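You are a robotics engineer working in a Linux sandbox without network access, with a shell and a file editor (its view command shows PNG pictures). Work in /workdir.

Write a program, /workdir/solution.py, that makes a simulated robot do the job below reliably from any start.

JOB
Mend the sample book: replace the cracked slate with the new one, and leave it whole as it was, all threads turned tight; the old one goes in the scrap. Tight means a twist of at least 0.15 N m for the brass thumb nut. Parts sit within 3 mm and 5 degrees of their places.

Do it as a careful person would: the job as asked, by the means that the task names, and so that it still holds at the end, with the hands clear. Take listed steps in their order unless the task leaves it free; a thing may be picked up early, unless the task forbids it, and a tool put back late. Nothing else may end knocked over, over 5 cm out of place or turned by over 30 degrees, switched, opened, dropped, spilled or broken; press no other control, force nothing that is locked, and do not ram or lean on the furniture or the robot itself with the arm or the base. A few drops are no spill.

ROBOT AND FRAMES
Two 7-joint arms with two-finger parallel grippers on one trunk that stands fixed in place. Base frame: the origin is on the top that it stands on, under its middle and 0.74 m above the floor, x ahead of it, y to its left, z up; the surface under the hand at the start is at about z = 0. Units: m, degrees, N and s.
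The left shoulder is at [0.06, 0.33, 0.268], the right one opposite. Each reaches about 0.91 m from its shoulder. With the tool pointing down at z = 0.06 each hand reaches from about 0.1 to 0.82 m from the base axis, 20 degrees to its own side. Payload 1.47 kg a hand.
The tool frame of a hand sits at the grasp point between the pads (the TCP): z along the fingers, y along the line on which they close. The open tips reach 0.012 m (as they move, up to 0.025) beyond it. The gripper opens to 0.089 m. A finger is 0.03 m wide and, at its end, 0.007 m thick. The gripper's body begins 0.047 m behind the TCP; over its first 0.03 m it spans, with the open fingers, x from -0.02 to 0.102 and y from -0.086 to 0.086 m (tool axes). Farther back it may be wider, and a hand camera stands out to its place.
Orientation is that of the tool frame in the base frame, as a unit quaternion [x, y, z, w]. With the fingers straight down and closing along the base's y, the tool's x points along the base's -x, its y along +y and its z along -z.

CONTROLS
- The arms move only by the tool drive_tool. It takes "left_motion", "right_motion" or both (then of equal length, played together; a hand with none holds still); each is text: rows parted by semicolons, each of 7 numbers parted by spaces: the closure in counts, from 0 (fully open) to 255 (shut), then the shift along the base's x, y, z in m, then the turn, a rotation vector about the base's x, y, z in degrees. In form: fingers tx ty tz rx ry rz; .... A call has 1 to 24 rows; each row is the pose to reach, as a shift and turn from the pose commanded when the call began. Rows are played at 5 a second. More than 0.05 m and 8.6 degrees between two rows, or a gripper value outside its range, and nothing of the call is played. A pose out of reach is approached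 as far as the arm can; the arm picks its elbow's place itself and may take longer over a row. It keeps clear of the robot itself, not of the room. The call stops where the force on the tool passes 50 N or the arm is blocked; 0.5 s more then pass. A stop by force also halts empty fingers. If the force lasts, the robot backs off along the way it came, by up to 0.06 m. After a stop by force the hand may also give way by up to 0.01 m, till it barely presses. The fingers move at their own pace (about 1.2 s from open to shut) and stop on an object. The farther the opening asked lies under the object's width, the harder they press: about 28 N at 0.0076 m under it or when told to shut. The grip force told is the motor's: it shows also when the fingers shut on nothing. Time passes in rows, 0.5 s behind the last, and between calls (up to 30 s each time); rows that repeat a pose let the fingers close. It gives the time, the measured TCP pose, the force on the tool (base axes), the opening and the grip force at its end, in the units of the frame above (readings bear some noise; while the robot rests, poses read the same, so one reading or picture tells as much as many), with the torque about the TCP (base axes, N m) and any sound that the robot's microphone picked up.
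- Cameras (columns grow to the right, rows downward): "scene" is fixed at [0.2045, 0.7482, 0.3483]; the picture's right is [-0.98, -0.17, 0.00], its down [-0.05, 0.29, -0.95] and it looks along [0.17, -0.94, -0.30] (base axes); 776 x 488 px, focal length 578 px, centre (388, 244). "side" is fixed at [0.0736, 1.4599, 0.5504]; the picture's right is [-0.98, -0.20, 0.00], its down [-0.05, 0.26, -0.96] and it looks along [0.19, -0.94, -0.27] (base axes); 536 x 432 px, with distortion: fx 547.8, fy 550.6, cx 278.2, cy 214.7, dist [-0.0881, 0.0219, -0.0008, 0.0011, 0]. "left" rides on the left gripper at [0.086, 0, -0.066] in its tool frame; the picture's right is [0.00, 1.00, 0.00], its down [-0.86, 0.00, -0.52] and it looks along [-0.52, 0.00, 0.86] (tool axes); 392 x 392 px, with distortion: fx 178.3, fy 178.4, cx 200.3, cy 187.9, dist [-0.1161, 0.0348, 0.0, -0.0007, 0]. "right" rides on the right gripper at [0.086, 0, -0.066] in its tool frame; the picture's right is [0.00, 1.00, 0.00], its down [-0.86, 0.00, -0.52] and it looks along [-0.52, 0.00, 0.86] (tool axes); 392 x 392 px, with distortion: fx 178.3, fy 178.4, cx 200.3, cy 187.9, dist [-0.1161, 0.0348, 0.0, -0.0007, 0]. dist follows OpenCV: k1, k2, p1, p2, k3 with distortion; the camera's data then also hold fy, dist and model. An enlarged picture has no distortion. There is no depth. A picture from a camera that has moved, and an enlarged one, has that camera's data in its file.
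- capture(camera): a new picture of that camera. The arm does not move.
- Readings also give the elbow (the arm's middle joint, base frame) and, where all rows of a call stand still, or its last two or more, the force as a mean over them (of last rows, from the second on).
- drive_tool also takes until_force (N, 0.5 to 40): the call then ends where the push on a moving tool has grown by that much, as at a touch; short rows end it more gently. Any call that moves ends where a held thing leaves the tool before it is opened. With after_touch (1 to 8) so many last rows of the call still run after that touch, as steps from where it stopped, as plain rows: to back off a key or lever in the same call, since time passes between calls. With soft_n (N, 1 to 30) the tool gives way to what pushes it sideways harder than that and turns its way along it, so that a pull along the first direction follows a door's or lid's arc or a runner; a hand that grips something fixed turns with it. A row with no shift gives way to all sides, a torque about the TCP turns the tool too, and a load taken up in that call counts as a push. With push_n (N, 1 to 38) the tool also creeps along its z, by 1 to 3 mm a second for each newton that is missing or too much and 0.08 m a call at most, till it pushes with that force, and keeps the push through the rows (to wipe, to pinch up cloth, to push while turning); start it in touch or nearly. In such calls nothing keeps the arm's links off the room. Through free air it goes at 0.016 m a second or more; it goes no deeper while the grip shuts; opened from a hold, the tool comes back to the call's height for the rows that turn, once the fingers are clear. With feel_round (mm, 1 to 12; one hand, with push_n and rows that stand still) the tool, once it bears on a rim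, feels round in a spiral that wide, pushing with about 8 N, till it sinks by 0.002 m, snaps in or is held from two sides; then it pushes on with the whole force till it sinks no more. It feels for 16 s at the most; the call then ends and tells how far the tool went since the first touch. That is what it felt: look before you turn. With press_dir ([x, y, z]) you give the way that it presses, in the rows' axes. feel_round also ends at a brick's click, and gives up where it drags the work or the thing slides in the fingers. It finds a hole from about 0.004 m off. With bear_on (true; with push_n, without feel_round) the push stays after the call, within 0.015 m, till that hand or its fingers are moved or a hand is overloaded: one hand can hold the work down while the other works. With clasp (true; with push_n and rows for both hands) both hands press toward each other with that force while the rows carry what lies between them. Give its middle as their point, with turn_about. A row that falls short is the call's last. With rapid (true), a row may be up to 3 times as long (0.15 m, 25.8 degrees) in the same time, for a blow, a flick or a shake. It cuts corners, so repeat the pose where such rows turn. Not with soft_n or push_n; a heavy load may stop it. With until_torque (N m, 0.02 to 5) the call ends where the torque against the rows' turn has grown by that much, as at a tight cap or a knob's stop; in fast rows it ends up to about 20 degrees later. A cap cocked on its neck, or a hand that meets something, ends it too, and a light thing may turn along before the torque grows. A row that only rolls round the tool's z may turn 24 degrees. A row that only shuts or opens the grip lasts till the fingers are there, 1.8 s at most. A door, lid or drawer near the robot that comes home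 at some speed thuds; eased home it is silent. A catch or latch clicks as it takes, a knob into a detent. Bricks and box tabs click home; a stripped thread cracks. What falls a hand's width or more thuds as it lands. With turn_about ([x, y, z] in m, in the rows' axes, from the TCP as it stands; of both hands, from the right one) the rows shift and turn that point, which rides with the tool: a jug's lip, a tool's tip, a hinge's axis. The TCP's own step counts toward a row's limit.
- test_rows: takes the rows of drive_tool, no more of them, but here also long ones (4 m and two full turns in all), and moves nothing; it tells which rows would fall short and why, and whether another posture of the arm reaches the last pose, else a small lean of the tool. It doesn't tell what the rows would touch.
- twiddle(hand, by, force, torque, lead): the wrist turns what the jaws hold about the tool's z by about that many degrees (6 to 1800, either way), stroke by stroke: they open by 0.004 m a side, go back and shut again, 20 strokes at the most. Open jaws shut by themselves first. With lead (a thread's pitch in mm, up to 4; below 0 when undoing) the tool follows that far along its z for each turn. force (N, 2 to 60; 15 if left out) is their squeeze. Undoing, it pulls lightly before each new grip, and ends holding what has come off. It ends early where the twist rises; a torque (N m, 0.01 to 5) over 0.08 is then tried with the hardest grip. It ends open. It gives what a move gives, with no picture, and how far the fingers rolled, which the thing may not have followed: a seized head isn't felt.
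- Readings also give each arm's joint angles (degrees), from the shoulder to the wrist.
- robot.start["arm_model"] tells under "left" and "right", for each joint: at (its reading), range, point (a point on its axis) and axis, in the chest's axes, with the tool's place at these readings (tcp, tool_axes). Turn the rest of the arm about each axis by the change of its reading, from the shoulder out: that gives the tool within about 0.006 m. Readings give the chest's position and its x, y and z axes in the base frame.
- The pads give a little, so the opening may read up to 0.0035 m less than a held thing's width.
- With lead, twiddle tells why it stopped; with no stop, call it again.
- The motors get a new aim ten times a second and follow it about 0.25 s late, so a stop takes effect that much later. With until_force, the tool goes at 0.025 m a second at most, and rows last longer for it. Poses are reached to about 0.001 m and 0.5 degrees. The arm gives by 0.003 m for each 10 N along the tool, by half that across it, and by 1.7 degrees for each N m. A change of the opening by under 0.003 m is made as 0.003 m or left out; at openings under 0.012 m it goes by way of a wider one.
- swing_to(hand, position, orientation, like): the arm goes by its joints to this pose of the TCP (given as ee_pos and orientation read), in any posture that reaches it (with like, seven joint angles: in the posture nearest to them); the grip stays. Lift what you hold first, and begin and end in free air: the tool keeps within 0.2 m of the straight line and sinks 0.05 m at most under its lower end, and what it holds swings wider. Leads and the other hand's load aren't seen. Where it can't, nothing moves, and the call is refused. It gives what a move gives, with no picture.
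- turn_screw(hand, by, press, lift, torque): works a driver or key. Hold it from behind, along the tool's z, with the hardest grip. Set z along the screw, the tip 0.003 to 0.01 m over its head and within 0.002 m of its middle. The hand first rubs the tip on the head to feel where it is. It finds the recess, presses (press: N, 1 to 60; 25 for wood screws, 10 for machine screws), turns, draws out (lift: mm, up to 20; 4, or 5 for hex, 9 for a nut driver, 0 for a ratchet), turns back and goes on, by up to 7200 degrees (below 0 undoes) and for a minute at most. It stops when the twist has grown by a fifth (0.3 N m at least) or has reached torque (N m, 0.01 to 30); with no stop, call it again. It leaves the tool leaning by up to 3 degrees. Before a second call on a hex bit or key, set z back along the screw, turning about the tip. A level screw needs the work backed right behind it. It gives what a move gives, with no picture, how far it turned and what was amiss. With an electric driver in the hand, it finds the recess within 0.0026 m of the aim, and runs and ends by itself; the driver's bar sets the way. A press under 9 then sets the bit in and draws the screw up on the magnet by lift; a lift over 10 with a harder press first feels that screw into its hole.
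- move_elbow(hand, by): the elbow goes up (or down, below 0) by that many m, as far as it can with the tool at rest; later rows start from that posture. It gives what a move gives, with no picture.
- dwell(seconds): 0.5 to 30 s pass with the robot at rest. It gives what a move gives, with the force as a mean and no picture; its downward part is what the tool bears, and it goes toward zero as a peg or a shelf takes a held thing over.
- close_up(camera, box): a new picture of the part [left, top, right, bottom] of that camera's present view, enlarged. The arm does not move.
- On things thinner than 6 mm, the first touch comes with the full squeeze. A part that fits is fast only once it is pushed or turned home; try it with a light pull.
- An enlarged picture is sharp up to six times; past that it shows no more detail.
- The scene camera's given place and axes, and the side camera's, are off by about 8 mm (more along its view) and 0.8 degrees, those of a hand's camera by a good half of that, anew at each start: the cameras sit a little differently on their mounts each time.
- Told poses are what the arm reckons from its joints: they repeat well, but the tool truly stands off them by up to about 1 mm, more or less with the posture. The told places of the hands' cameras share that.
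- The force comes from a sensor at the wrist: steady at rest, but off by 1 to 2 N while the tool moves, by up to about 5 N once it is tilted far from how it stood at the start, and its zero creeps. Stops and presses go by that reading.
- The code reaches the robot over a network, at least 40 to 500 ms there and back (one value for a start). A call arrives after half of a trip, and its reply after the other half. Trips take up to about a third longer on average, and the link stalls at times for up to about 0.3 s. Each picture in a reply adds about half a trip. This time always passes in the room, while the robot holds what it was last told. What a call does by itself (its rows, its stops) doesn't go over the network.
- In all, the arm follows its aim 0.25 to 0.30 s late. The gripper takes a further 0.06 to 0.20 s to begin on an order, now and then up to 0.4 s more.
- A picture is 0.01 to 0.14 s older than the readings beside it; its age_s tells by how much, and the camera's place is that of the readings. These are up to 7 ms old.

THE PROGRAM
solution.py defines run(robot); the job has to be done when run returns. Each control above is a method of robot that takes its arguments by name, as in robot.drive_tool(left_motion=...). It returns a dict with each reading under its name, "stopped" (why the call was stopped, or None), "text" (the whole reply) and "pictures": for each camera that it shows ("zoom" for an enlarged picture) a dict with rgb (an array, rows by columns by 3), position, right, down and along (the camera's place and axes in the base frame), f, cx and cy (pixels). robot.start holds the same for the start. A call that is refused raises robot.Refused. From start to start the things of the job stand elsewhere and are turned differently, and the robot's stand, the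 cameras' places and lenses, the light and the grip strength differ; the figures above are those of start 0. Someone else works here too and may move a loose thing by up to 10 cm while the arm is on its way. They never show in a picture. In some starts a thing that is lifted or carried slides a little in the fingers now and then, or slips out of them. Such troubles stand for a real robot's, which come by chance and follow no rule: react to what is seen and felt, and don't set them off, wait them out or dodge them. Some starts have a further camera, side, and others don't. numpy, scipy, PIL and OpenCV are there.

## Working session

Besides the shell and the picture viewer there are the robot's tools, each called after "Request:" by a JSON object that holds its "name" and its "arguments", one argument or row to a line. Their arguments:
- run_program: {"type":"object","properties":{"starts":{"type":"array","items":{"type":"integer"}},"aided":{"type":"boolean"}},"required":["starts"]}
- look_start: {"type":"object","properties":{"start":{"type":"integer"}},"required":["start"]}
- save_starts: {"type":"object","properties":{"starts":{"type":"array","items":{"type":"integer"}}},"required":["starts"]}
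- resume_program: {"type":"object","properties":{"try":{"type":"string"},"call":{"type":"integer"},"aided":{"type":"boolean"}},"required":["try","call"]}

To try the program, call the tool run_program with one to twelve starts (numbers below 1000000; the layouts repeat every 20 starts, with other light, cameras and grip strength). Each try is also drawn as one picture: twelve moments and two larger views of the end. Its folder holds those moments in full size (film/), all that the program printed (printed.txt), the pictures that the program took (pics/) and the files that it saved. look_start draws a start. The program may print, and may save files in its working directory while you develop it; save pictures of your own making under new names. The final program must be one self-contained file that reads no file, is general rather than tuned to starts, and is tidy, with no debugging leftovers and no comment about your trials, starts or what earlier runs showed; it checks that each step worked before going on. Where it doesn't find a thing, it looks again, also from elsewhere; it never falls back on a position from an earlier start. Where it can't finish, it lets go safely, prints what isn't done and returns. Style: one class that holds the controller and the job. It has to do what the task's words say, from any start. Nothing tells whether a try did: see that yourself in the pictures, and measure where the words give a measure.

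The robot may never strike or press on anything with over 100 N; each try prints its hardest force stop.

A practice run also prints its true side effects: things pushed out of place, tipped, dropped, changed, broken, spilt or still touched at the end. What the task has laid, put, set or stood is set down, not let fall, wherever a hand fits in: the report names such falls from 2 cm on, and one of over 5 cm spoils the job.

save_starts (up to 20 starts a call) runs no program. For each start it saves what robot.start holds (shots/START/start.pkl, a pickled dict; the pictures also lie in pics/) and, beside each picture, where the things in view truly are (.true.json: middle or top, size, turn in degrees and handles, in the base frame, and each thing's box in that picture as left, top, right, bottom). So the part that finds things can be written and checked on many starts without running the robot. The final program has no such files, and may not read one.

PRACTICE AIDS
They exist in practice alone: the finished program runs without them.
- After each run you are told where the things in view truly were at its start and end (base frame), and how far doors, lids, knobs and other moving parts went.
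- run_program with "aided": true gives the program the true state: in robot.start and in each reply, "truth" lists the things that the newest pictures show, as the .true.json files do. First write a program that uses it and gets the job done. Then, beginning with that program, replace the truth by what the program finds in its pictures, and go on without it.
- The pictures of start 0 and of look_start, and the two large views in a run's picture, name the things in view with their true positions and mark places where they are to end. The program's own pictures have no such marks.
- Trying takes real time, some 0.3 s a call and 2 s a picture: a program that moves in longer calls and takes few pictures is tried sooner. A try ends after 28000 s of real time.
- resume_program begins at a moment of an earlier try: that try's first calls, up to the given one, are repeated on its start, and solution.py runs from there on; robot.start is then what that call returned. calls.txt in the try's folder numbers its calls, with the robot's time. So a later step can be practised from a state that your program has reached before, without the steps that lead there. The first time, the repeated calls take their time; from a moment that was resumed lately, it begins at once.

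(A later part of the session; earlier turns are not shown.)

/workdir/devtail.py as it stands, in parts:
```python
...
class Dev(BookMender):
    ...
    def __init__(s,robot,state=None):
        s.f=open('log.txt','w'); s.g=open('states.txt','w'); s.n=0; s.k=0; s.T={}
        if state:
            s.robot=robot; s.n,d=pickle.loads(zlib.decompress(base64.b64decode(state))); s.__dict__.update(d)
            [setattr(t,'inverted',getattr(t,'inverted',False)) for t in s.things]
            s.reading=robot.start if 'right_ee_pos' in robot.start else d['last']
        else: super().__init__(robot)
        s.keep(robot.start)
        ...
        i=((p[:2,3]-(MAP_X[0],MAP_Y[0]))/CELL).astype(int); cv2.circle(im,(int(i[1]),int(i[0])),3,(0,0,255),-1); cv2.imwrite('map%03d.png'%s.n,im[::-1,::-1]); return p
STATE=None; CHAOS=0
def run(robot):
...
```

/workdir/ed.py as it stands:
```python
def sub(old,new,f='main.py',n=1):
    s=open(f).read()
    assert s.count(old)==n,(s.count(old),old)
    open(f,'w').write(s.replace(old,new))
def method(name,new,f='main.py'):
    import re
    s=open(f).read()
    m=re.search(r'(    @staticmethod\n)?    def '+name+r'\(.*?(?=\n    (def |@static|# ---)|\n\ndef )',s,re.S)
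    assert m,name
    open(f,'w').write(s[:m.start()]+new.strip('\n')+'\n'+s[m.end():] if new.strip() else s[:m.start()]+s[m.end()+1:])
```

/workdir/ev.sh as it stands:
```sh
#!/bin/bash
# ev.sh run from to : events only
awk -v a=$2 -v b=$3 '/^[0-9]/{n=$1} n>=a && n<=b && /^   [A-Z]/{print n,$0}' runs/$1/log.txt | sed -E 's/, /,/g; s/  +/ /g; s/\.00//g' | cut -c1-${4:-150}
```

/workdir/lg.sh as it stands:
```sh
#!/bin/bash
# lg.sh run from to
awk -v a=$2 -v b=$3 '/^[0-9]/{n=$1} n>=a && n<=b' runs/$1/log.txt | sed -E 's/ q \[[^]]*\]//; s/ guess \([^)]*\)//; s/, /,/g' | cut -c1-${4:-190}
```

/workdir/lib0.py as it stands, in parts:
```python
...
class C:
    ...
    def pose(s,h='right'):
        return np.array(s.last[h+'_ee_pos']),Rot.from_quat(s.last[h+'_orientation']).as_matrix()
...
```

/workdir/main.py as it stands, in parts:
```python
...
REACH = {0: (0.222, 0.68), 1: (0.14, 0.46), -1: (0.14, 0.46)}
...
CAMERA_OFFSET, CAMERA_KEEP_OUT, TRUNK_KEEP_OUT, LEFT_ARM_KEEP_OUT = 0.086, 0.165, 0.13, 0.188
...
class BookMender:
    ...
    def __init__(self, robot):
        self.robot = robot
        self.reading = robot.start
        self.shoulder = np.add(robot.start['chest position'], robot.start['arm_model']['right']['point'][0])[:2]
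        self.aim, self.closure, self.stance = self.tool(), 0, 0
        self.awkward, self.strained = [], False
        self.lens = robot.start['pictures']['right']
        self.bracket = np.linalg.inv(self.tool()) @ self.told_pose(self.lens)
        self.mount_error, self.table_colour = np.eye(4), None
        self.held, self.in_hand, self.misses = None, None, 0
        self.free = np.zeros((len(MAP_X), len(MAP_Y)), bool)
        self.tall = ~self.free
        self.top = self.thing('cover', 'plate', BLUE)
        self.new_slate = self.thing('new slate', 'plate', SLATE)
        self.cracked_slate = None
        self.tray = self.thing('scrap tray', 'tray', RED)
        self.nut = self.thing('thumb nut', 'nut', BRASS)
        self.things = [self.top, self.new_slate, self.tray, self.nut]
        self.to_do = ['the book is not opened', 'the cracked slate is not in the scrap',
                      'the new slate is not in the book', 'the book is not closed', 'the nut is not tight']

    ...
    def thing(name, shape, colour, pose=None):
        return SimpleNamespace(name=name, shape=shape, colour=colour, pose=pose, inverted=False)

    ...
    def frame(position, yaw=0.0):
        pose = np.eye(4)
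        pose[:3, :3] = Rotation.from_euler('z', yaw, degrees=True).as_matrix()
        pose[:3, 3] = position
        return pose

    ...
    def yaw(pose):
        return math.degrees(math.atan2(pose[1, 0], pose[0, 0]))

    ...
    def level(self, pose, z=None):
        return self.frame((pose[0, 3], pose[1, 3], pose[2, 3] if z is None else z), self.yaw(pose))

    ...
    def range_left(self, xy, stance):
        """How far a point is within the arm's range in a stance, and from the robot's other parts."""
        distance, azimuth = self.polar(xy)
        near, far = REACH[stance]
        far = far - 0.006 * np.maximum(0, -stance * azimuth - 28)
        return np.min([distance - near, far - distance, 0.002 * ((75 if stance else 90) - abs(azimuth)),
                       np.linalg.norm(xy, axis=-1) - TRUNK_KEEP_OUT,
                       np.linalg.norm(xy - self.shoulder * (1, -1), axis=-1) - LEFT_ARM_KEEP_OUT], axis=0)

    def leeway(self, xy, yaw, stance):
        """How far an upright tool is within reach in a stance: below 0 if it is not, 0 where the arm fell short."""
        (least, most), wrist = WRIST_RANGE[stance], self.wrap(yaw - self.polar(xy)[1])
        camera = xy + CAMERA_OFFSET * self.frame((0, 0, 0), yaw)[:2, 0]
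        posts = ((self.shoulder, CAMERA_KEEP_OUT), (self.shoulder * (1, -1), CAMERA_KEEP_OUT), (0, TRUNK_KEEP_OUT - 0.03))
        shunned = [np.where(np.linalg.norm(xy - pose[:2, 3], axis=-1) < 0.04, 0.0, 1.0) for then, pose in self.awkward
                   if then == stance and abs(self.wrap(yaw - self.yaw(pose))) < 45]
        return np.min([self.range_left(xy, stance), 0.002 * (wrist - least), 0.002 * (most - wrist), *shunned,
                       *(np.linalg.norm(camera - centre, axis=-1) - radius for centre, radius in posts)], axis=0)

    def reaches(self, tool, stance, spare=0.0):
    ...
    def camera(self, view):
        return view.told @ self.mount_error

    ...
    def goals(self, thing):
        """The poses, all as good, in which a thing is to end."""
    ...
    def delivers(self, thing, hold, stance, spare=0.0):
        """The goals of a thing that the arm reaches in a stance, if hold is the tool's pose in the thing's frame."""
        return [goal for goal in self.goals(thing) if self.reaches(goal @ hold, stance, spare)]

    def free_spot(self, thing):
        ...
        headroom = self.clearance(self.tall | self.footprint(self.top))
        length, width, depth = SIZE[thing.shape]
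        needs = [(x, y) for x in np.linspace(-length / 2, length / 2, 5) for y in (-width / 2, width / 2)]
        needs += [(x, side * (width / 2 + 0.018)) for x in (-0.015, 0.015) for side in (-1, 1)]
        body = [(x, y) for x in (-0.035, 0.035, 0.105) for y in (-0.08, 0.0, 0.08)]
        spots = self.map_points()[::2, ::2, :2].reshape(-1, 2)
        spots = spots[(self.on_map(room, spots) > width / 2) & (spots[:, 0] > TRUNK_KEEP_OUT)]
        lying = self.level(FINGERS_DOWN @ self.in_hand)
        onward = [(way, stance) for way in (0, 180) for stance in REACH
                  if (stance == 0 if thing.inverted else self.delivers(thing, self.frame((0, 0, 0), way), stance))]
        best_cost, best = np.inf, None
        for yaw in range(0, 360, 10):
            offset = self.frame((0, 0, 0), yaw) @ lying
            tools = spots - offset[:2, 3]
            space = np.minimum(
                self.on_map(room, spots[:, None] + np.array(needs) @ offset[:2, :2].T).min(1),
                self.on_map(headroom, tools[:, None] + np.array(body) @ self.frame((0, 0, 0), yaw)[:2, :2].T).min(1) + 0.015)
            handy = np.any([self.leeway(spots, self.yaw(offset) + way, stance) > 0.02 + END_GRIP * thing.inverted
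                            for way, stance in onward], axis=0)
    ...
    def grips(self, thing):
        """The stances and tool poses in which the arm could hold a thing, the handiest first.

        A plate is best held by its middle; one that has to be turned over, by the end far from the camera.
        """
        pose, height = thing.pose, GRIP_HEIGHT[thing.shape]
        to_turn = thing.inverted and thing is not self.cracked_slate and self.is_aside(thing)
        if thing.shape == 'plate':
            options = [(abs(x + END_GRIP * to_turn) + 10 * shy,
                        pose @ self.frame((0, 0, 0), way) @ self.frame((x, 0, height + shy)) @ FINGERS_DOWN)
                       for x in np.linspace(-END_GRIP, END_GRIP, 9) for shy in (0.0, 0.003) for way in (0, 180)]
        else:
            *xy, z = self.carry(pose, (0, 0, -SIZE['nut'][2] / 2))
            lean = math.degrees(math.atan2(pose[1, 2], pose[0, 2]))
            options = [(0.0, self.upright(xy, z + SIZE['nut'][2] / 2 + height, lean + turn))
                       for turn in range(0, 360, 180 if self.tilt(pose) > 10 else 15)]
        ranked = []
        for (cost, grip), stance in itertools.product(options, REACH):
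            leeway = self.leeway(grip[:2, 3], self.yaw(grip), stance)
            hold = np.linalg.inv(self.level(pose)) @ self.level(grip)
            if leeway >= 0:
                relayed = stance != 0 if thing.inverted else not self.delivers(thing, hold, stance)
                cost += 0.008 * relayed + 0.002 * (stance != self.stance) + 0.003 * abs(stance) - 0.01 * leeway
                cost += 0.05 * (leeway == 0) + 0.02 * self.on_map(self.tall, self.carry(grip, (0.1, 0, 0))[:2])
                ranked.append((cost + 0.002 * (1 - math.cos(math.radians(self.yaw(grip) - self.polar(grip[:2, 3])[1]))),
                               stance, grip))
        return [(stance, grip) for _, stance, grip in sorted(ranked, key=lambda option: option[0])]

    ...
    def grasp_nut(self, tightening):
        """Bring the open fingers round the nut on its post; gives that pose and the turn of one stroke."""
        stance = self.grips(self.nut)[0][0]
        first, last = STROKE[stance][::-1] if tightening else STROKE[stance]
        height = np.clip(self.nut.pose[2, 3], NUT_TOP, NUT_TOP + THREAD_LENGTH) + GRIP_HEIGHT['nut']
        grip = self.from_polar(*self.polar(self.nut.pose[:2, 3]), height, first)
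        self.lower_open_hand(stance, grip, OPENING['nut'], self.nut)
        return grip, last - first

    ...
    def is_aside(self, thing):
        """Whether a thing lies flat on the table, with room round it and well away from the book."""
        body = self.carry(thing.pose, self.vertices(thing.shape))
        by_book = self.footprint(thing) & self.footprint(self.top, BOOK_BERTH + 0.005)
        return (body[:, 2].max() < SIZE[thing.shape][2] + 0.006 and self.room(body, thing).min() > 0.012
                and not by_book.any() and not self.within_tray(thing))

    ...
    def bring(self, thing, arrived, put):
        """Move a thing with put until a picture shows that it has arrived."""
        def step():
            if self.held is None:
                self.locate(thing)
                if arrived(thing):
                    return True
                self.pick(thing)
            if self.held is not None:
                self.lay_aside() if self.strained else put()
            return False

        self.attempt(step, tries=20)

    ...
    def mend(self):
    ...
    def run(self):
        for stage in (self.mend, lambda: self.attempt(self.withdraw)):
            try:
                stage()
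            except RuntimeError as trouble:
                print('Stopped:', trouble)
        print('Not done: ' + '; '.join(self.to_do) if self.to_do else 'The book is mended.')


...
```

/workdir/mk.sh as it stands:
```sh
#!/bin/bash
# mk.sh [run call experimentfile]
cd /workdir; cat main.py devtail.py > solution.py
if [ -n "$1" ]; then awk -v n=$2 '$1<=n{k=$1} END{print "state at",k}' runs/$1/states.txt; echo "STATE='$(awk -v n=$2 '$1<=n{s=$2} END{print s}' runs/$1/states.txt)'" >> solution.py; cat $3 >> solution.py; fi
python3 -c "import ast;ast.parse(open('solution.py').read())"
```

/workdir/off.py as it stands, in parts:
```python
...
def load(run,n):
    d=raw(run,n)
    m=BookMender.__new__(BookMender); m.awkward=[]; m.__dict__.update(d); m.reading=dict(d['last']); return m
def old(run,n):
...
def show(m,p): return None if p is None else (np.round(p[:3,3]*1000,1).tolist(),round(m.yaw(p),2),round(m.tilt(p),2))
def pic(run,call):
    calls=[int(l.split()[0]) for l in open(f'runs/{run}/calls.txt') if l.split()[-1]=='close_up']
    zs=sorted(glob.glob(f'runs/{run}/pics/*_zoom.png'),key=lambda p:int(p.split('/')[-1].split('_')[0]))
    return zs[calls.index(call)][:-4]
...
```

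Request:
{"name": "run_program", "arguments": {
  "starts": [34,35,36,37,39,40,41,42,44,47,58,49],
  "aided": true
}}

```text
start 34: the program ran to its end; ended at 683 s after 393 calls; force stops 0; side effects: none; picture: runs/035_start34/film.png
truly, at the start (base frame, m): sample book back middle [0.236, -0.136, 0.039], turned -150.0 degrees; cork sample middle [0.236, -0.136, 0.021], turned -150.0 degrees; brick sample middle [0.236, -0.136, 0.031], turned -150.0 degrees; new slate middle [0.211, -0.319, 0.005], turned -43.0 degrees; oak sample middle [0.236, -0.136, 0.051], turned -150.0 degrees; sample book cover middle [0.236, -0.136, 0.061], turned -150.0 degrees; brass thumb nut middle [0.288, -0.106, 0.073], turned -150.0 degrees; cracked slate middle [0.236, -0.136, 0.041], turned -150.0 degrees; scrap top [0.307, 0.132, 0.004], turned -106.0 degrees; sample book leaflet middle [0.58, 0.014, 0.133], turned -104.0 degrees; scrap tray middle [0.307, 0.132, 0.013], turned -106.0 degrees
truly, at the end (base frame, m): sample book back middle [0.235, -0.137, 0.039], turned -151.0 degrees; cork sample middle [0.235, -0.137, 0.021], turned -151.0 degrees; brick sample middle [0.235, -0.137, 0.031], turned -151.0 degrees; new slate middle [0.235, -0.137, 0.041], turned -151.0 degrees; oak sample middle [0.235, -0.137, 0.051], turned -150.0 degrees; sample book cover middle [0.235, -0.137, 0.061], turned -151.0 degrees; brass thumb nut middle [0.287, -0.108, 0.073], turned 11.0 degrees; cracked slate middle [0.306, 0.131, 0.009], turned -106.0 degrees; scrap top [0.307, 0.132, 0.004], turned -106.0 degrees; scrap tray middle [0.307, 0.132, 0.013], turned -106.0 degrees; sample book leaflet middle [0.58, 0.014, 0.133], turned -104.0 degrees
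The book is mended.
calls 393 time 682.6

start 35: the program ran to its end; ended at 693 s after 389 calls; force stops 0; side effects: none; picture: runs/035_start35/film.png
truly, at the start (base frame, m): sample book back middle [0.244, -0.09, 0.039], turned -81.0 degrees; cork sample middle [0.244, -0.09, 0.021], turned -81.0 degrees; brick sample middle [0.244, -0.09, 0.031], turned -81.0 degrees; new slate middle [0.41, -0.192, 0.005], turned 154.0 degrees; oak sample middle [0.244, -0.09, 0.051], turned -81.0 degrees; sample book cover middle [0.244, -0.09, 0.061], turned -81.0 degrees; brass thumb nut middle [0.235, -0.03, 0.073], turned -81.0 degrees; cracked slate middle [0.244, -0.09, 0.041], turned -81.0 degrees; scrap top [0.42, 0.108, 0.004], turned -106.0 degrees; scrap tray middle [0.42, 0.108, 0.013], turned -106.0 degrees; sample book leaflet middle [0.669, -0.11, 0.133], turned -100.0 degrees
truly, at the end (base frame, m): sample book back middle [0.243, -0.091, 0.039], turned -80.0 degrees; cork sample middle [0.243, -0.091, 0.021], turned -80.0 degrees; brick sample middle [0.243, -0.091, 0.031], turned -80.0 degrees; new slate middle [0.243, -0.091, 0.041], turned -80.0 degrees; oak sample middle [0.243, -0.091, 0.051], turned -80.0 degrees; sample book cover middle [0.243, -0.09, 0.061], turned -80.0 degrees; brass thumb nut middle [0.232, -0.032, 0.073], turned 174.0 degrees; cracked slate middle [0.42, 0.108, 0.009], turned -107.0 degrees; scrap top [0.42, 0.108, 0.004], turned -106.0 degrees; scrap tray middle [0.42, 0.108, 0.013], turned -106.0 degrees
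The book is mended.
calls 389 time 693.2

start 36: the program ran to its end; ended at 718 s after 381 calls; force stops 0; side effects: none; picture: runs/035_start36/film.png
truly, at the start (base frame, m): sample book back middle [0.248, -0.123, 0.039], turned -85.0 degrees; cork sample middle [0.248, -0.123, 0.021], turned -85.0 degrees; brick sample middle [0.248, -0.123, 0.031], turned -85.0 degrees; new slate middle [0.265, -0.317, 0.005], turned -176.0 degrees; oak sample middle [0.248, -0.123, 0.051], turned -85.0 degrees; sample book cover middle [0.248, -0.123, 0.061], turned -85.0 degrees; brass thumb nut middle [0.243, -0.063, 0.073], turned -85.0 degrees; cracked slate middle [0.248, -0.123, 0.041], turned -85.0 degrees; scrap top [0.317, 0.132, 0.004], turned -98.0 degrees; scrap tray middle [0.317, 0.132, 0.013], turned -98.0 degrees; sample book leaflet middle [0.646, -0.208, 0.133], turned -85.0 degrees
truly, at the end (base frame, m): sample book back middle [0.247, -0.123, 0.039], turned -84.0 degrees; cork sample middle [0.247, -0.123, 0.021], turned -84.0 degrees; brick sample middle [0.247, -0.123, 0.031], turned -84.0 degrees; new slate middle [0.247, -0.123, 0.041], turned -84.0 degrees; oak sample middle [0.247, -0.123, 0.051], turned -84.0 degrees; sample book cover middle [0.247, -0.123, 0.061], turned -84.0 degrees; brass thumb nut middle [0.241, -0.063, 0.073], turned 63.0 degrees; cracked slate middle [0.317, 0.132, 0.009], turned -98.0 degrees; scrap top [0.317, 0.132, 0.004], turned -98.0 degrees; scrap tray middle [0.317, 0.132, 0.013], turned -98.0 degrees; sample book leaflet middle [0.646, -0.208, 0.133], turned -85.0 degrees
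The book is mended.
calls 381 time 717.4

start 37: the program ran to its end; ended at 729 s after 377 calls; force stops 0; side effects: none; picture: runs/035_start37/film.png
truly, at the start (base frame, m): sample book back middle [0.191, -0.017, 0.039], turned -106.0 degrees; cork sample middle [0.191, -0.017, 0.021], turned -106.0 degrees; brick sample middle [0.191, -0.017, 0.031], turned -106.0 degrees; new slate middle [0.318, -0.245, 0.005], turned 131.0 degrees; oak sample middle [0.191, -0.017, 0.051], turned -106.0 degrees; sample book cover middle [0.191, -0.017, 0.061], turned -106.0 degrees; brass thumb nut middle [0.207, 0.041, 0.073], turned -106.0 degrees; cracked slate middle [0.191, -0.017, 0.041], turned -106.0 degrees; scrap top [0.366, 0.182, 0.004], turned -84.0 degrees; scrap tray middle [0.366, 0.182, 0.013], turned -84.0 degrees; sample book leaflet middle [0.603, -0.108, 0.133], turned -88.0 degrees
truly, at the end (base frame, m): sample book back middle [0.191, -0.016, 0.039], turned -105.0 degrees; cork sample middle [0.191, -0.016, 0.021], turned -106.0 degrees; brick sample middle [0.191, -0.016, 0.031], turned -106.0 degrees; new slate middle [0.191, -0.016, 0.041], turned -105.0 degrees; oak sample middle [0.191, -0.016, 0.051], turned -106.0 degrees; sample book cover middle [0.191, -0.016, 0.061], turned -105.0 degrees; brass thumb nut middle [0.207, 0.042, 0.073], turned 1.0 degrees; cracked slate middle [0.366, 0.183, 0.009], turned -85.0 degrees; scrap top [0.366, 0.182, 0.004], turned -84.0 degrees; scrap tray middle [0.366, 0.182, 0.013], turned -84.0 degrees; sample book leaflet middle [0.603, -0.108, 0.133], turned -88.0 degrees
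Trying again: the fingers met something on the way to the new slate
The book is mended.
calls 377 time 728.3

start 39: the program ran to its end; ended at 669 s after 406 calls; force stops 0; side effects: none; picture: runs/035_start39/film.png
truly, at the start (base frame, m): sample book back middle [0.272, -0.157, 0.039], turned -76.0 degrees; cork sample middle [0.272, -0.157, 0.021], turned -76.0 degrees; brick sample middle [0.272, -0.157, 0.031], turned -76.0 degrees; new slate middle [0.265, -0.394, 0.005], turned 64.0 degrees; oak sample middle [0.272, -0.157, 0.051], turned -76.0 degrees; sample book cover middle [0.272, -0.157, 0.061], turned -76.0 degrees; brass thumb nut middle [0.258, -0.098, 0.073], turned -76.0 degrees; cracked slate middle [0.272, -0.157, 0.041], turned -76.0 degrees; scrap top [0.327, 0.107, 0.004], turned -99.0 degrees; sample book leaflet middle [0.622, -0.261, 0.133], turned -75.0 degrees; scrap tray middle [0.327, 0.107, 0.013], turned -99.0 degrees; tape measure middle [0.73, -0.7, 0.033], turned -115.0 degrees
truly, at the end (base frame, m): sample book back middle [0.272, -0.158, 0.039], turned -76.0 degrees; cork sample middle [0.272, -0.158, 0.021], turned -76.0 degrees; brick sample middle [0.272, -0.158, 0.031], turned -76.0 degrees; new slate middle [0.272, -0.157, 0.041], turned -76.0 degrees; oak sample middle [0.272, -0.157, 0.051], turned -76.0 degrees; sample book cover middle [0.272, -0.158, 0.061], turned -76.0 degrees; brass thumb nut middle [0.258, -0.1, 0.073], turned 27.0 degrees; cracked slate middle [0.327, 0.106, 0.009], turned -100.0 degrees; scrap top [0.327, 0.107, 0.004], turned -99.0 degrees; scrap tray middle [0.327, 0.107, 0.013], turned -99.0 degrees; sample book leaflet middle [0.622, -0.261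, 0.133], turned -75.0 degrees
The book is mended.
calls 406 time 668.7

start 40: the program ran to its end; ended at 647 s after 401 calls; force stops 0; side effects: none; picture: runs/035_start40/film.png
truly, at the start (base frame, m): sample book back middle [0.387, -0.143, 0.039], turned -132.0 degrees; cork sample middle [0.387, -0.143, 0.021], turned -132.0 degrees; brick sample middle [0.387, -0.143, 0.031], turned -132.0 degrees; new slate middle [0.276, -0.373, 0.005], turned 157.0 degrees; oak sample middle [0.387, -0.143, 0.051], turned -132.0 degrees; sample book cover middle [0.387, -0.143, 0.061], turned -132.0 degrees; brass thumb nut middle [0.427, -0.099, 0.073], turned -132.0 degrees; cracked slate middle [0.387, -0.143, 0.041], turned -132.0 degrees; scrap top [0.359, 0.162, 0.004], turned -107.0 degrees; scrap tray middle [0.359, 0.162, 0.013], turned -107.0 degrees; sample book leaflet middle [0.656, -0.11, 0.133], turned -104.0 degrees
truly, at the end (base frame, m): sample book back middle [0.386, -0.145, 0.039], turned -133.0 degrees; cork sample middle [0.386, -0.145, 0.021], turned -133.0 degrees; brick sample middle [0.387, -0.145, 0.031], turned -133.0 degrees; new slate middle [0.386, -0.145, 0.041], turned -133.0 degrees; oak sample middle [0.386, -0.145, 0.051], turned -133.0 degrees; sample book cover middle [0.386, -0.145, 0.061], turned -133.0 degrees; brass thumb nut middle [0.427, -0.101, 0.073], turned 8.0 degrees; cracked slate middle [0.356, 0.162, 0.009], turned -107.0 degrees; scrap top [0.359, 0.162, 0.004], turned -107.0 degrees; sample book leaflet middle [0.656, -0.11, 0.133], turned -104.0 degrees; scrap tray middle [0.359, 0.162, 0.013], turned -107.0 degrees
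Trying again: the cover left the fingers
Trying again: the cracked slate left the fingers
The book is mended.
calls 401 time 647.0

start 41: the program ran to its end; ended at 656 s after 395 calls; force stops 0; side effects: none; picture: runs/035_start41/film.png
truly, at the start (base frame, m): sample book back middle [0.449, -0.022, 0.039], turned -111.0 degrees; cork sample middle [0.449, -0.022, 0.021], turned -111.0 degrees; brick sample middle [0.449, -0.022, 0.031], turned -111.0 degrees; new slate middle [0.18, -0.165, 0.005], turned -85.0 degrees; oak sample middle [0.449, -0.022, 0.051], turned -111.0 degrees; sample book cover middle [0.449, -0.022, 0.061], turned -111.0 degrees; brass thumb nut middle [0.471, 0.034, 0.073], turned -111.0 degrees; cracked slate middle [0.449, -0.022, 0.041], turned -111.0 degrees; scrap top [0.254, 0.089, 0.004], turned -103.0 degrees; sample book leaflet middle [0.671, -0.046, 0.133], turned -84.0 degrees; scrap tray middle [0.254, 0.089, 0.013], turned -103.0 degrees
truly, at the end (base frame, m): sample book back middle [0.449, -0.021, 0.039], turned -111.0 degrees; cork sample middle [0.449, -0.021, 0.021], turned -111.0 degrees; brick sample middle [0.449, -0.021, 0.031], turned -111.0 degrees; new slate middle [0.449, -0.021, 0.041], turned -111.0 degrees; oak sample middle [0.449, -0.021, 0.051], turned -111.0 degrees; sample book cover middle [0.449, -0.021, 0.061], turned -111.0 degrees; brass thumb nut middle [0.471, 0.035, 0.073], turned 143.0 degrees; cracked slate middle [0.252, 0.088, 0.009], turned -103.0 degrees; scrap top [0.254, 0.089, 0.004], turned -103.0 degrees; sample book leaflet middle [0.671, -0.046, 0.133], turned -84.0 degrees; scrap tray middle [0.254, 0.089, 0.013], turned -103.0 degrees
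The book is mended.
calls 395 time 655.9

start 42: the program ran to its end; ended at 634 s after 377 calls; force stops 0; side effects: none; picture: runs/035_start42/film.png
truly, at the start (base frame, m): sample book back middle [0.255, -0.207, 0.039], turned -160.0 degrees; cork sample middle [0.255, -0.207, 0.021], turned -160.0 degrees; brick sample middle [0.255, -0.207, 0.031], turned -160.0 degrees; new slate middle [0.282, -0.39, 0.005], turned 108.0 degrees; oak sample middle [0.255, -0.207, 0.051], turned -160.0 degrees; sample book cover middle [0.255, -0.207, 0.061], turned -160.0 degrees; brass thumb nut middle [0.312, -0.187, 0.073], turned -160.0 degrees; cracked slate middle [0.255, -0.207, 0.041], turned -160.0 degrees; scrap top [0.236, 0.165, 0.004], turned -74.0 degrees; sample book leaflet middle [0.563, -0.027, 0.133], turned -103.0 degrees; tape measure middle [0.63, -0.7, 0.033], turned -115.0 degrees; scrap tray middle [0.236, 0.165, 0.013], turned -74.0 degrees
truly, at the end (base frame, m): sample book back middle [0.254, -0.208, 0.039], turned -160.0 degrees; cork sample middle [0.254, -0.208, 0.021], turned -160.0 degrees; brick sample middle [0.254, -0.208, 0.031], turned -160.0 degrees; new slate middle [0.254, -0.208, 0.041], turned -160.0 degrees; oak sample middle [0.254, -0.208, 0.051], turned -160.0 degrees; sample book cover middle [0.254, -0.207, 0.061], turned -160.0 degrees; brass thumb nut middle [0.31, -0.187, 0.073], turned -37.0 degrees; cracked slate middle [0.234, 0.165, 0.009], turned -73.0 degrees; scrap top [0.236, 0.165, 0.004], turned -74.0 degrees; sample book leaflet middle [0.563, -0.027, 0.133], turned -103.0 degrees; scrap tray middle [0.236, 0.165, 0.013], turned -74.0 degrees
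The book is mended.
calls 377 time 633.8

start 44: the program ran to its end; ended at 688 s after 379 calls; force stops 0; side effects: none; picture: runs/035_start44/film.png
truly, at the start (base frame, m): sample book back middle [0.192, -0.188, 0.039], turned -93.0 degrees; cork sample middle [0.192, -0.188, 0.021], turned -93.0 degrees; brick sample middle [0.192, -0.188, 0.031], turned -93.0 degrees; new slate middle [0.345, -0.288, 0.005], turned -110.0 degrees; oak sample middle [0.192, -0.188, 0.051], turned -93.0 degrees; sample book cover middle [0.192, -0.188, 0.061], turned -93.0 degrees; brass thumb nut middle [0.196, -0.128, 0.073], turned -93.0 degrees; cracked slate middle [0.192, -0.188, 0.041], turned -93.0 degrees; scrap top [0.326, 0.061, 0.004], turned -103.0 degrees; scrap tray middle [0.326, 0.061, 0.013], turned -103.0 degrees; sample book leaflet middle [0.609, -0.197, 0.133], turned -77.0 degrees
truly, at the end (base frame, m): sample book back middle [0.193, -0.189, 0.039], turned -93.0 degrees; cork sample middle [0.193, -0.189, 0.021], turned -93.0 degrees; brick sample middle [0.193, -0.189, 0.031], turned -93.0 degrees; new slate middle [0.193, -0.189, 0.041], turned -93.0 degrees; oak sample middle [0.193, -0.188, 0.051], turned -93.0 degrees; sample book cover middle [0.192, -0.188, 0.061], turned -93.0 degrees; brass thumb nut middle [0.196, -0.129, 0.073], turned 55.0 degrees; cracked slate middle [0.322, 0.046, 0.009], turned -103.0 degrees; scrap top [0.326, 0.061, 0.004], turned -103.0 degrees; scrap tray middle [0.326, 0.061, 0.013], turned -103.0 degrees; sample book leaflet middle [0.609, -0.197, 0.133], turned -77.0 degrees
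The book is mended.
calls 379 time 687.9

start 47: the program ran to its end; ended at 695 s after 373 calls; force stops 0; side effects: none; picture: runs/035_start47/film.png
truly, at the start (base frame, m): sample book back middle [0.211, -0.052, 0.039], turned -86.0 degrees; cork sample middle [0.211, -0.052, 0.021], turned -86.0 degrees; brick sample middle [0.211, -0.052, 0.031], turned -86.0 degrees; new slate middle [0.258, -0.379, 0.005], turned -177.0 degrees; oak sample middle [0.211, -0.052, 0.051], turned -86.0 degrees; sample book cover middle [0.211, -0.052, 0.061], turned -86.0 degrees; brass thumb nut middle [0.207, 0.008, 0.073], turned -86.0 degrees; cracked slate middle [0.211, -0.052, 0.041], turned -86.0 degrees; scrap top [0.422, 0.077, 0.004], turned -122.0 degrees; scrap tray middle [0.422, 0.077, 0.013], turned -122.0 degrees; sample book leaflet middle [0.652, -0.19, 0.133], turned -92.0 degrees
truly, at the end (base frame, m): sample book back middle [0.211, -0.052, 0.039], turned -86.0 degrees; cork sample middle [0.211, -0.052, 0.021], turned -86.0 degrees; brick sample middle [0.211, -0.052, 0.031], turned -86.0 degrees; new slate middle [0.21, -0.052, 0.041], turned -86.0 degrees; oak sample middle [0.21, -0.052, 0.051], turned -86.0 degrees; sample book cover middle [0.211, -0.052, 0.061], turned -86.0 degrees; brass thumb nut middle [0.206, 0.008, 0.073], turned 45.0 degrees; cracked slate middle [0.423, 0.078, 0.009], turned -123.0 degrees; scrap top [0.422, 0.077, 0.004], turned -122.0 degrees; scrap tray middle [0.422, 0.077, 0.013], turned -122.0 degrees
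The book is mended.
calls 373 time 694.5

start 58: the program ran to its end; ended at 928 s after 508 calls; force stops 0; side effects: none; picture: runs/035_start58/film.png
truly, at the start (base frame, m): sample book back middle [0.217, -0.287, 0.039], turned -81.0 degrees; cork sample middle [0.217, -0.287, 0.021], turned -81.0 degrees; brick sample middle [0.217, -0.287, 0.031], turned -81.0 degrees; new slate middle [0.323, -0.214, 0.005], turned -85.0 degrees; oak sample middle [0.217, -0.287, 0.051], turned -81.0 degrees; sample book cover middle [0.217, -0.287, 0.061], turned -81.0 degrees; brass thumb nut middle [0.207, -0.227, 0.073], turned -81.0 degrees; cracked slate middle [0.217, -0.287, 0.041], turned -81.0 degrees; scrap top [0.318, 0.097, 0.004], turned -93.0 degrees; sample book leaflet middle [0.567, -0.097, 0.133], turned -92.0 degrees; scrap tray middle [0.318, 0.097, 0.013], turned -93.0 degrees; tape measure middle [0.68, -0.75, 0.033], turned -115.0 degrees
truly, at the end (base frame, m): sample book back middle [0.216, -0.286, 0.039], turned -81.0 degrees; cork sample middle [0.216, -0.286, 0.021], turned -81.0 degrees; brick sample middle [0.216, -0.286, 0.031], turned -81.0 degrees; new slate middle [0.216, -0.286, 0.041], turned -81.0 degrees; oak sample middle [0.216, -0.286, 0.051], turned -81.0 degrees; sample book cover middle [0.216, -0.286, 0.061], turned -81.0 degrees; brass thumb nut middle [0.207, -0.227, 0.073], turned -67.0 degrees; cracked slate middle [0.32, 0.096, 0.009], turned 87.0 degrees; scrap top [0.318, 0.097, 0.004], turned -93.0 degrees; sample book leaflet middle [0.567, -0.097, 0.133], turned -92.0 degrees; scrap tray middle [0.318, 0.097, 0.013], turned -93.0 degrees
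Trying again: the cracked slate left the fingers
The book is mended.
calls 508 time 927.3

start 49: the program ran to its end; ended at 673 s after 428 calls; force stops 0; side effects: none; picture: runs/035_start49/film.png
truly, at the start (base frame, m): sample book back middle [0.171, -0.083, 0.039], turned -103.0 degrees; cork sample middle [0.171, -0.083, 0.021], turned -103.0 degrees; brick sample middle [0.171, -0.083, 0.031], turned -103.0 degrees; new slate middle [0.361, -0.035, 0.005], turned 179.0 degrees; oak sample middle [0.171, -0.083, 0.051], turned -103.0 degrees; sample book cover middle [0.171, -0.083, 0.061], turned -103.0 degrees; brass thumb nut middle [0.184, -0.024, 0.073], turned -103.0 degrees; cracked slate middle [0.171, -0.083, 0.041], turned -103.0 degrees; scrap top [0.222, 0.202, 0.004], turned -75.0 degrees; scrap tray middle [0.222, 0.202, 0.013], turned -75.0 degrees; sample book leaflet middle [0.599, -0.127, 0.133], turned -88.0 degrees
truly, at the end (base frame, m): sample book back middle [0.171, -0.083, 0.039], turned -103.0 degrees; cork sample middle [0.171, -0.082, 0.021], turned -103.0 degrees; brick sample middle [0.171, -0.082, 0.031], turned -103.0 degrees; new slate middle [0.361, -0.035, 0.005], turned 179.0 degrees; oak sample middle [0.4, -0.251, 0.005], turned -90.0 degrees; sample book cover middle [0.302, -0.186, 0.005], turned -101.0 degrees; brass thumb nut middle [0.353, 0.07, 0.007], turned -18.0 degrees; cracked slate middle [0.42, 0.149, 0.005], turned -80.0 degrees; scrap top [0.222, 0.202, 0.004], turned -75.0 degrees; scrap tray middle [0.222, 0.202, 0.013], turned -75.0 degrees; sample book leaflet middle [0.599, -0.127, 0.133], turned -88.0 degrees
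Trying again: the cover left the fingers
Trying again: the cracked slate left the fingers
Trying again: the cracked slate left the fingers
Stopped: a step failed 20 times
Not done: the cracked slate is not in the scrap; the new slate is not in the book; the book is not closed; the nut is not tight
calls 428 time 672.8
```

```bash
cd /workdir; ./ev.sh 035_start49 180 290 130 | grep -v -E "SILH|REFINED" | sed -E 's/cracked slate/cs/; s/new slate/ns/' | head -30
```

```text
183 SPOT cs (420.0 150.0 10.0 y-80.02 t-0,0)
192 NOTE cs (419.0 150.1 10.0 y-80.10 t-0,0) moved 0.4 truth [0.42,0.15,05] -80.0 0
192 GRIP cs (0,'(-0.0 0.0 14.5 y180 t0,0)',0.066)
192 GRIP cs (0,'(-0.0 0.0 14.5 y180 t0,0)',0.066)
198 SPOT cs (420.0 150.0 10.0 y-79.92 t-0,0)
206 NOTE cs (418.5 148.9 10.0 y-80.08 t-0,0) moved 0.4 truth [0.419,0.149,05] -80.0 0
206 GRIP cs (0,'(0.0 0.0 14.5 y180 t0,0)',0.066)
206 GRIP cs (0,'(0.0 0.0 14.5 y180 t0,0)',0.066)
212 SPOT cs (420.0 150.0 10.0 y-79.90 t-0,0)
221 NOTE cs (420.2 150.6 10.0 y-80.08 t-0,0) moved 0.4 truth [0.421,0.151,05] -80.0 0
221 GRIP cs (0,'(0.0 0.0 14.5 y180 t0,0)',0.066)
221 GRIP cs (0,'(0.0 0.0 14.5 y180 t0,0)',0.066)
227 SPOT cs (420.0 150.0 10.0 y-79.90 t-0,0)
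235 NOTE cs (419.5 149.3 10.0 y-80.03 t-0,0) moved 0.6 truth [0.42,0.149,05] -80.0 0
235 GRIP cs (0,'(0.0 0.0 14.5 y180 t0,0)',0.066)
235 GRIP cs (0,'(0.0 0.0 14.5 y180 t0,0)',0.066)
241 SPOT cs (420.0 150.0 10.0 y-79.85 t-0,0)
250 NOTE cs (420.0 151.5 10.0 y-80.07 t-0,0) moved 0.7 truth [0.421,0.151,05] -80.0 0
250 GRIP cs (0,'(0.0 0.0 14.5 y180 t0,0)',0.066)
250 GRIP cs (0,'(0.0 0.0 14.5 y180 t0,0)',0.066)
256 RECOVER None
259 NOTE cs (420.8 152.6 10.0 y-79.69 t-0,0) moved 1.1 truth [0.421,0.153,05] -80.0 0
259 GRIP cs (0,'(0.0 0.0 14.5 y180 t0,0)',0.066)
259 GRIP cs (0,'(0.0 0.0 14.5 y180 t0,0)',0.066)
266 SPOT cs (420.0 150.0 10.0 y-80.08 t-0,0)
275 NOTE cs (419.8 150.4 10.0 y-80.17 t-0,0) moved 0.6 truth [0.42,0.15,05] -80.0 0
275 GRIP cs (0,'(-0.0 0.0 14.5 y180 t0,0)',0.066)
275 GRIP cs (0,'(-0.0 0.0 14.5 y180 t0,0)',0.066)
281 SPOT cs (420.0 150.0 10.0 y-80.08 t-0,0)
289 NOTE cs (419.4 151.5 10.0 y-80.14 t-0,0) moved 0.9 truth [0.42,0.151,05] -80.0 0
```

```bash
cd /workdir && ./lg.sh 035_start49 172 184 130 | grep -v "fit "; cat > t6.py <<'E'
from off import *
m=load('035_start49',191); t=m.cracked_slate
print(show(m,m.tray.pose),m.awkward)
for way in (0,180):
  for g in m.goals(t):
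    T=g@m.frame((0,0,0),way); print(way,show(m,g),round(float(m.leeway(T[:2,3],m.yaw(T),0)),4),round(float(m.range_left(T[:2,3],0)),4))
E
python3 t6.py | head -7
```

```text
172 297s lay_down<lay_aside (421.6 150.2 39.8 y99.90 t-0.09,0.07) F [-0.1,0.4,-2.0] M [-0.05,-0.01,0.0] w50.0 
173 300s lay_down<lay_aside (421.7 150.3 27.5 y99.90 t-0.16,-0.01) F [0.4,0.4,-1.8] M [-0.06,0.07,0.0] w50.0 {'stopped': "stopped 
174 302s set_opening<let_go (421.7 150.4 27.6 y99.90 t-0.16,-0.01) F [0.1,0.0,-0.0] M [0.0,0.0,0.0] w66.4 
175 303s let_go<lay_down (421.0 150.6 52.4 y99.90 t-0.09,0.07) F [0.2,-0.2,0.1] M [0.03,0.04,0.0] w66.4 
176 304s rise<let_go (421.2 149.6 139.8 y99.90 t-0.09,0.07) F [-0.3,0.2,0.4] M [-0.02,-0.04,0.0] w66.4 
177 PIC confirm<locate
   NOTE cracked slate (422.0 151.3 10.0 y-80.11 t-0.00,0.00) moved 0.4 truth [0.422,0.151,0.005] -80.0 0
   GRIP cracked slate (0,'(0.0 0.0 14.5 y180.00 t0.00,0.00)',0.066)
   GRIP cracked slate (0,'(0.0 0.0 14.5 y180.00 t0.00,0.00)',0.066)
178 306s lower_open_hand<pick (421.5 151.6 49.0 y99.90 t0.10,-0.24) F [-0.6,0.9,0.3] M [-0.1,-0.04,0.0] w66.4 
179 308s lower_open_hand<pick (421.6 151.6 24.4 y99.90 t0.19,-0.31) F [0.4,0.1,0.5] M [-0.01,0.06,0.0] w66.4 
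180 310s set_opening<close_on (421.7 151.8 24.5 y99.90 t0.35,-0.30) F [0.1,-0.0,0.8] M [-0.28,-0.04,-0.07] w50.0 
181 312s pick<step (421.4 151.8 27.2 y99.90 t0.35,-0.30) F [0.2,0.2,-2.1] M [-0.02,0.04,-0.01] w50.0 
182 314s lift<lift (421.9 151.7 36.1 y99.90 t0.19,-0.31) F [0.3,0.1,-1.8] M [-0.01,0.05,-0.01] w50.0 
183 315s rise<lift (421.5 151.6 115.0 y99.90 t0.19,-0.31) F [0.4,0.4,-2.2] M [-0.04,0.07,-0.01] w50.0 
   SPOT cracked slate (420.0 150.0 10.0 y-80.02 t-0.00,0.00)
184 317s travel<carry_over (419.1 150.4 114.9 y99.90 t0.19,-0.31) F [0.4,0.5,-1.9] M [-0.06,0.07,0.0] w50.0 
([218.3, 204.8, 26.0], 105.53, 0.0) []
0 ([218.3, 204.8, 14.0], 105.53, 0.0) -0.0234 0.0137
0 ([218.3, 204.8, 14.0], -74.47, 0.0) -0.026 0.0137
0 ([214.3, 219.2, 14.0], 105.53, 0.0) -0.0309 0.0018
0 ([214.3, 219.2, 14.0], -74.47, 0.0) -0.0276 0.0018
0 ([222.3, 190.3, 14.0], 105.53, 0.0) -0.0147 0.0261
0 ([222.3, 190.3, 14.0], -74.47, 0.0) -0.0243 0.0261
```

```bash
cd /workdir && cat > t8.py <<'E'
from off import *
import json
L={}
for s in range(20):
    for f in glob.glob(f'shots/{s}/pics/*.true.json'):
        d=json.load(open(f)); d=d if isinstance(d,list) else d.get('things',d)
        for t in d: L.setdefault(t['name'],{})[s]=(*t['centre'][:2],t['yaw'])
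for n in ('sample book cover','scrap tray','new slate'):
    a=np.array([L[n][s] for s in sorted(L[n])]); print(n,len(a),a.min(0),a.max(0))
print(' '.join('(%d,%d,%d)'%(1e3*x,1e3*y,w) for x,y,w in L['scrap tray'].values()))
m=load('035_start49',191)
def best(thing,xs,stances):
    return max(float(m.leeway(T[:2,3],m.yaw(T),st)) for g in m.goals(thing) for x in xs for way in (0,180) for st in stances for T in [g@m.frame((x,0,0),way)])
print('tray',[round(1e3*best(m.cracked_slate,[0],[0])) for m.tray.pose in [m.frame((x,y,.026),w) for x,y,w in L['scrap tray'].values()]])
print('book',[round(1e3*best(m.new_slate,[0],REACH)) for m.top.pose in [m.frame((x,y,.036),w) for x,y,w in L['sample book cover'].values()]])
rng=np.random.default_rng(0); R=[]
for i in range(300):
    m.tray.pose=m.frame((rng.uniform(.17,.53),rng.uniform(.04,.22),.026),rng.uniform(-125,-55))
    m.top.pose=m.frame((rng.uniform(.16,.46),rng.uniform(-.3,0),.036),rng.uniform(-165,-40))
    R.append((best(m.cracked_slate,[0],[0]),best(m.cracked_slate,[-.06,-.03,0,.03,.06],[0]),best(m.new_slate,[0],REACH),*m.tray.pose[:2,3],*m.top.pose[:2,3],m.yaw(m.top.pose)))
R=np.array(R); print((R[:,:3]<0.004).mean(0)); print(R[R[:,1]<0.004][:,[1,3,4]].round(3).tolist()); print(R[R[:,2]<0.004][:,[2,5,6,7]].round(3).tolist())
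E
python3 t8.py
```

```text
Traceback (most recent call last):
  File "/workdir/t8.py", line 7, in <module>
    for t in d: L.setdefault(t['name'],{})[s]=(*t['centre'][:2],t['yaw'])
                                                ~^^^^^^^^^^
KeyError: 'centre'
```

```bash
cd /workdir && head -c 500 shots/0/pics/*scene.true.json; sed -i "s/L.setdefault(t\['name'\],{})\[s\]=(\*t\['centre'\]\[:2\],t\['yaw'\])/L.setdefault(t['name'],{}).update({s:(*t['centre'][:2],t['yaw'])} if 'centre' in t else {})/" t8.py; python3 t8.py
```

```text
{"time_s": 0.0, "things": [{"name": "sample book back", "centre": [0.387, -0.143, 0.039], "size": [0.2, 0.08, 0.078], "yaw": -132.0, "tilt": 0, "foot_top_z": [0.0, 0.078], "box": [311, 230, 435, 294]}, {"name": "cork sample", "centre": [0.387, -0.143, 0.021], "size": [0.17, 0.05, 0.01], "yaw": -132.0, "tilt": 0, "foot_top_z": [0.016, 0.026], "box": [323, 253, 423, 281]}, {"name": "brick sample", "centre": [0.387, -0.143, 0.031], "size": [0.17, 0.05, 0.01], "yaw": -132.0, "tilt": 0, "foot_top_z":sample book cover 20 [   0.171   -0.287 -160.   ] [  0.449  -0.017 -38.   ]
scrap tray 19 [   0.177    0.018 -122.   ] [  0.513   0.202 -56.   ]
new slate 20 [   0.18    -0.499 -177.   ] [  0.423  -0.035 179.   ]
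(359,162,-107) (254,89,-103) (236,165,-74) (368,113,-109) (326,61,-103) (177,68,-99) (326,18,-74) (422,78,-122) (285,159,-56) (222,202,-75) (513,50,-99) (441,83,-89) (252,202,-111) (307,133,-106) (420,108,-106) (317,132,-98) (366,182,-84) (318,97,-93) (327,107,-99)
tray [63, 50, 19, 70, 70, 33, 78, 84, 52, -10, 100, 88, 40, 57, 80, 59, 63, 64, 64]
book [120, 103, 25, 93, 54, 33, 112, 57, 108, 48, 95, 80, 80, 108, 41, 75, 58, 45, 22, 72]
[0.07   0.0033 0.0233]
[[-0.009, 0.182, 0.218]]
[[-0.007, 0.167, -0.251, -54.573], [0.002, 0.237, -0.278, -162.764], [-0.018, 0.164, -0.266, -144.849], [0.003, 0.186, -0.165, -128.6], [-0.008, 0.165, -0.251, -97.521], [0.001, 0.184, -0.162, -126.207], [-0.019, 0.176, -0.293, -93.359]]
```

```bash
cd /workdir && cat > e.py <<'E'
from ed import *
sub("self.awkward, self.strained = [], False","self.awkward, self.strained, self.daring = [], False, 0.0")
sub('''        return np.min([distance - near, far - distance, 0.002 * ((75 if stance else 90) - abs(azimuth)),
                       np.linalg.norm(xy, axis=-1) - TRUNK_KEEP_OUT,
                       np.linalg.norm(xy - self.shoulder * (1, -1), axis=-1) - LEFT_ARM_KEEP_OUT], axis=0)
''','''        return np.min([distance - near, far - distance, 0.002 * ((75 if stance else 90) - abs(azimuth)),
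                       np.linalg.norm(xy, axis=-1) - TRUNK_KEEP_OUT,
                       np.linalg.norm(xy - self.shoulder * (1, -1), axis=-1) - LEFT_ARM_KEEP_OUT], axis=0) + self.daring
''')
sub('''        return np.min([self.range_left(xy, stance), 0.002 * (wrist - least), 0.002 * (most - wrist), *shunned,
                       *(np.linalg.norm(camera - centre, axis=-1) - radius for centre, radius in posts)], axis=0)
''','''        limits = [0.002 * (wrist - least), 0.002 * (most - wrist)]
        limits += [np.linalg.norm(camera - centre, axis=-1) - radius for centre, radius in posts]
        return np.min([self.range_left(xy, stance), np.min(limits, axis=0) + self.daring, *shunned], axis=0)
''')
sub('''        onward = [(way, stance) for way in (0, 180) for stance in REACH
                  if (stance == 0 if thing.inverted else self.delivers(thing, self.frame((0, 0, 0), way), stance))]
''','''        onward = [(way, stance) for way in (0, 180) for stance in REACH if not thing.inverted
                  and self.delivers(thing, self.frame((0, 0, 0), way), stance)] or [(0, 0), (180, 0)]
''')
sub('''        to_turn = thing.inverted and thing is not self.cracked_slate and self.is_aside(thing)
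''','''        scrap = thing is self.cracked_slate and thing is not self.top
        to_turn = thing.inverted and not scrap and self.is_aside(thing)
''')
sub('''                relayed = stance != 0 if thing.inverted else not self.delivers(thing, hold, stance)
                cost += 0.008 * relayed + 0.002''','''                relayed = stance != 0 if to_turn else not self.delivers(thing, hold, stance)
                cost += (0.07 if scrap else 0.008) * relayed + 0.002''')
sub('''        A plate is best held by its middle; one that has to be turned over, by the end far from the camera.
''','''        A plate is best held by its middle, unless only another hold gets it into the scrap tray;
        one that has to be turned over, by the end far from the camera.
''')
sub('''        stance = self.grips(self.nut)[0][0]
''','''        grips = self.grips(self.nut)
        if not grips:
            raise RuntimeError('the nut is out of reach')
        stance = grips[0][0]
''')
sub('''        """Move a thing with put until a picture shows that it has arrived."""
        def step():
''','''        """Move a thing with put until a picture shows that it has arrived; at length, dare to reach a little farther."""
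        rounds = itertools.count()

        def step():
            self.daring = min(0.02, 0.004 * max(0, next(rounds) - 7))
''')
sub('''            except RuntimeError as trouble:
                print('Stopped:', trouble)''','''            except Exception as trouble:
                print('Stopped:', trouble)''')
sub("m.awkward=[];","m.awkward=[]; m.daring=0.0;",f='off.py')
sub("s.__dict__.update(d)\n","s.daring=0.0; s.__dict__.update(d)\n",f='devtail.py')
sub('''STATE=None; CHAOS=0''','''    def mend(s):
        try: super().mend()
        except RuntimeError: raise
        except Exception: traceback.print_exc(file=sys.stdout); raise
STATE=None; CHAOS=0''',f='devtail.py')
E
python3 e.py; sed -i 's/^def pic(run,call):/def pic(run,call):/' off.py; cat > t6.py <<'E'
from off import *
m=load('035_start49',191); t=m.cracked_slate
for s,g in m.grips(t)[:4]: print(s,show(m,np.linalg.inv(t.pose)@g),len(m.delivers(t,np.linalg.inv(m.level(t.pose))@m.level(g),s)))
E
python3 t6.py; cat > x1.py <<'E'
def experiment(d):
    d.bring(d.cracked_slate,d.is_scrapped,d.scrap_plate); print('scrapped')
E
./mk.sh 035_start49 191 x1.py
```

```text
0 ([30.0, 0.0, 14.5], 180.0, 0.0) 1
0 ([45.0, -0.0, 14.5], 180.0, 0.0) 2
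0 ([30.0, 0.0, 17.5], 180.0, 0.0) 1
0 ([60.0, 0.0, 14.5], 180.0, 0.0) 3
state at 191
```

Request:
{"name": "resume_program", "arguments": {
  "try": "035_start49",
  "call": 191,
  "aided": true
}}

```text
start 49: the program ran to its end; ended at 358 s after 24 calls; force stops 0; side effects: none; picture: runs/036_start49/film.png
truly, at the start (base frame, m): sample book back middle [0.171, -0.083, 0.039], turned -103.0 degrees; cork sample middle [0.171, -0.083, 0.021], turned -103.0 degrees; brick sample middle [0.171, -0.083, 0.031], turned -103.0 degrees; new slate middle [0.361, -0.035, 0.005], turned 179.0 degrees; oak sample middle [0.171, -0.083, 0.051], turned -103.0 degrees; sample book cover middle [0.171, -0.083, 0.061], turned -103.0 degrees; brass thumb nut middle [0.184, -0.024, 0.073], turned -103.0 degrees; cracked slate middle [0.171, -0.083, 0.041], turned -103.0 degrees; scrap top [0.222, 0.202, 0.004], turned -75.0 degrees; scrap tray middle [0.222, 0.202, 0.013], turned -75.0 degrees; sample book leaflet middle [0.599, -0.127, 0.133], turned -88.0 degrees
truly, at the end (base frame, m): sample book back middle [0.171, -0.083, 0.039], turned -103.0 degrees; cork sample middle [0.171, -0.082, 0.021], turned -103.0 degrees; brick sample middle [0.171, -0.082, 0.031], turned -103.0 degrees; new slate middle [0.361, -0.035, 0.005], turned 179.0 degrees; oak sample middle [0.4, -0.251, 0.005], turned -90.0 degrees; sample book cover middle [0.302, -0.186, 0.005], turned -101.0 degrees; brass thumb nut middle [0.353, 0.07, 0.007], turned -18.0 degrees; cracked slate middle [0.221, 0.202, 0.009], turned -75.0 degrees; scrap top [0.222, 0.202, 0.004], turned -75.0 degrees; scrap tray middle [0.222, 0.202, 0.013], turned -75.0 degrees
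scrapped
calls 215 time 357.7
```

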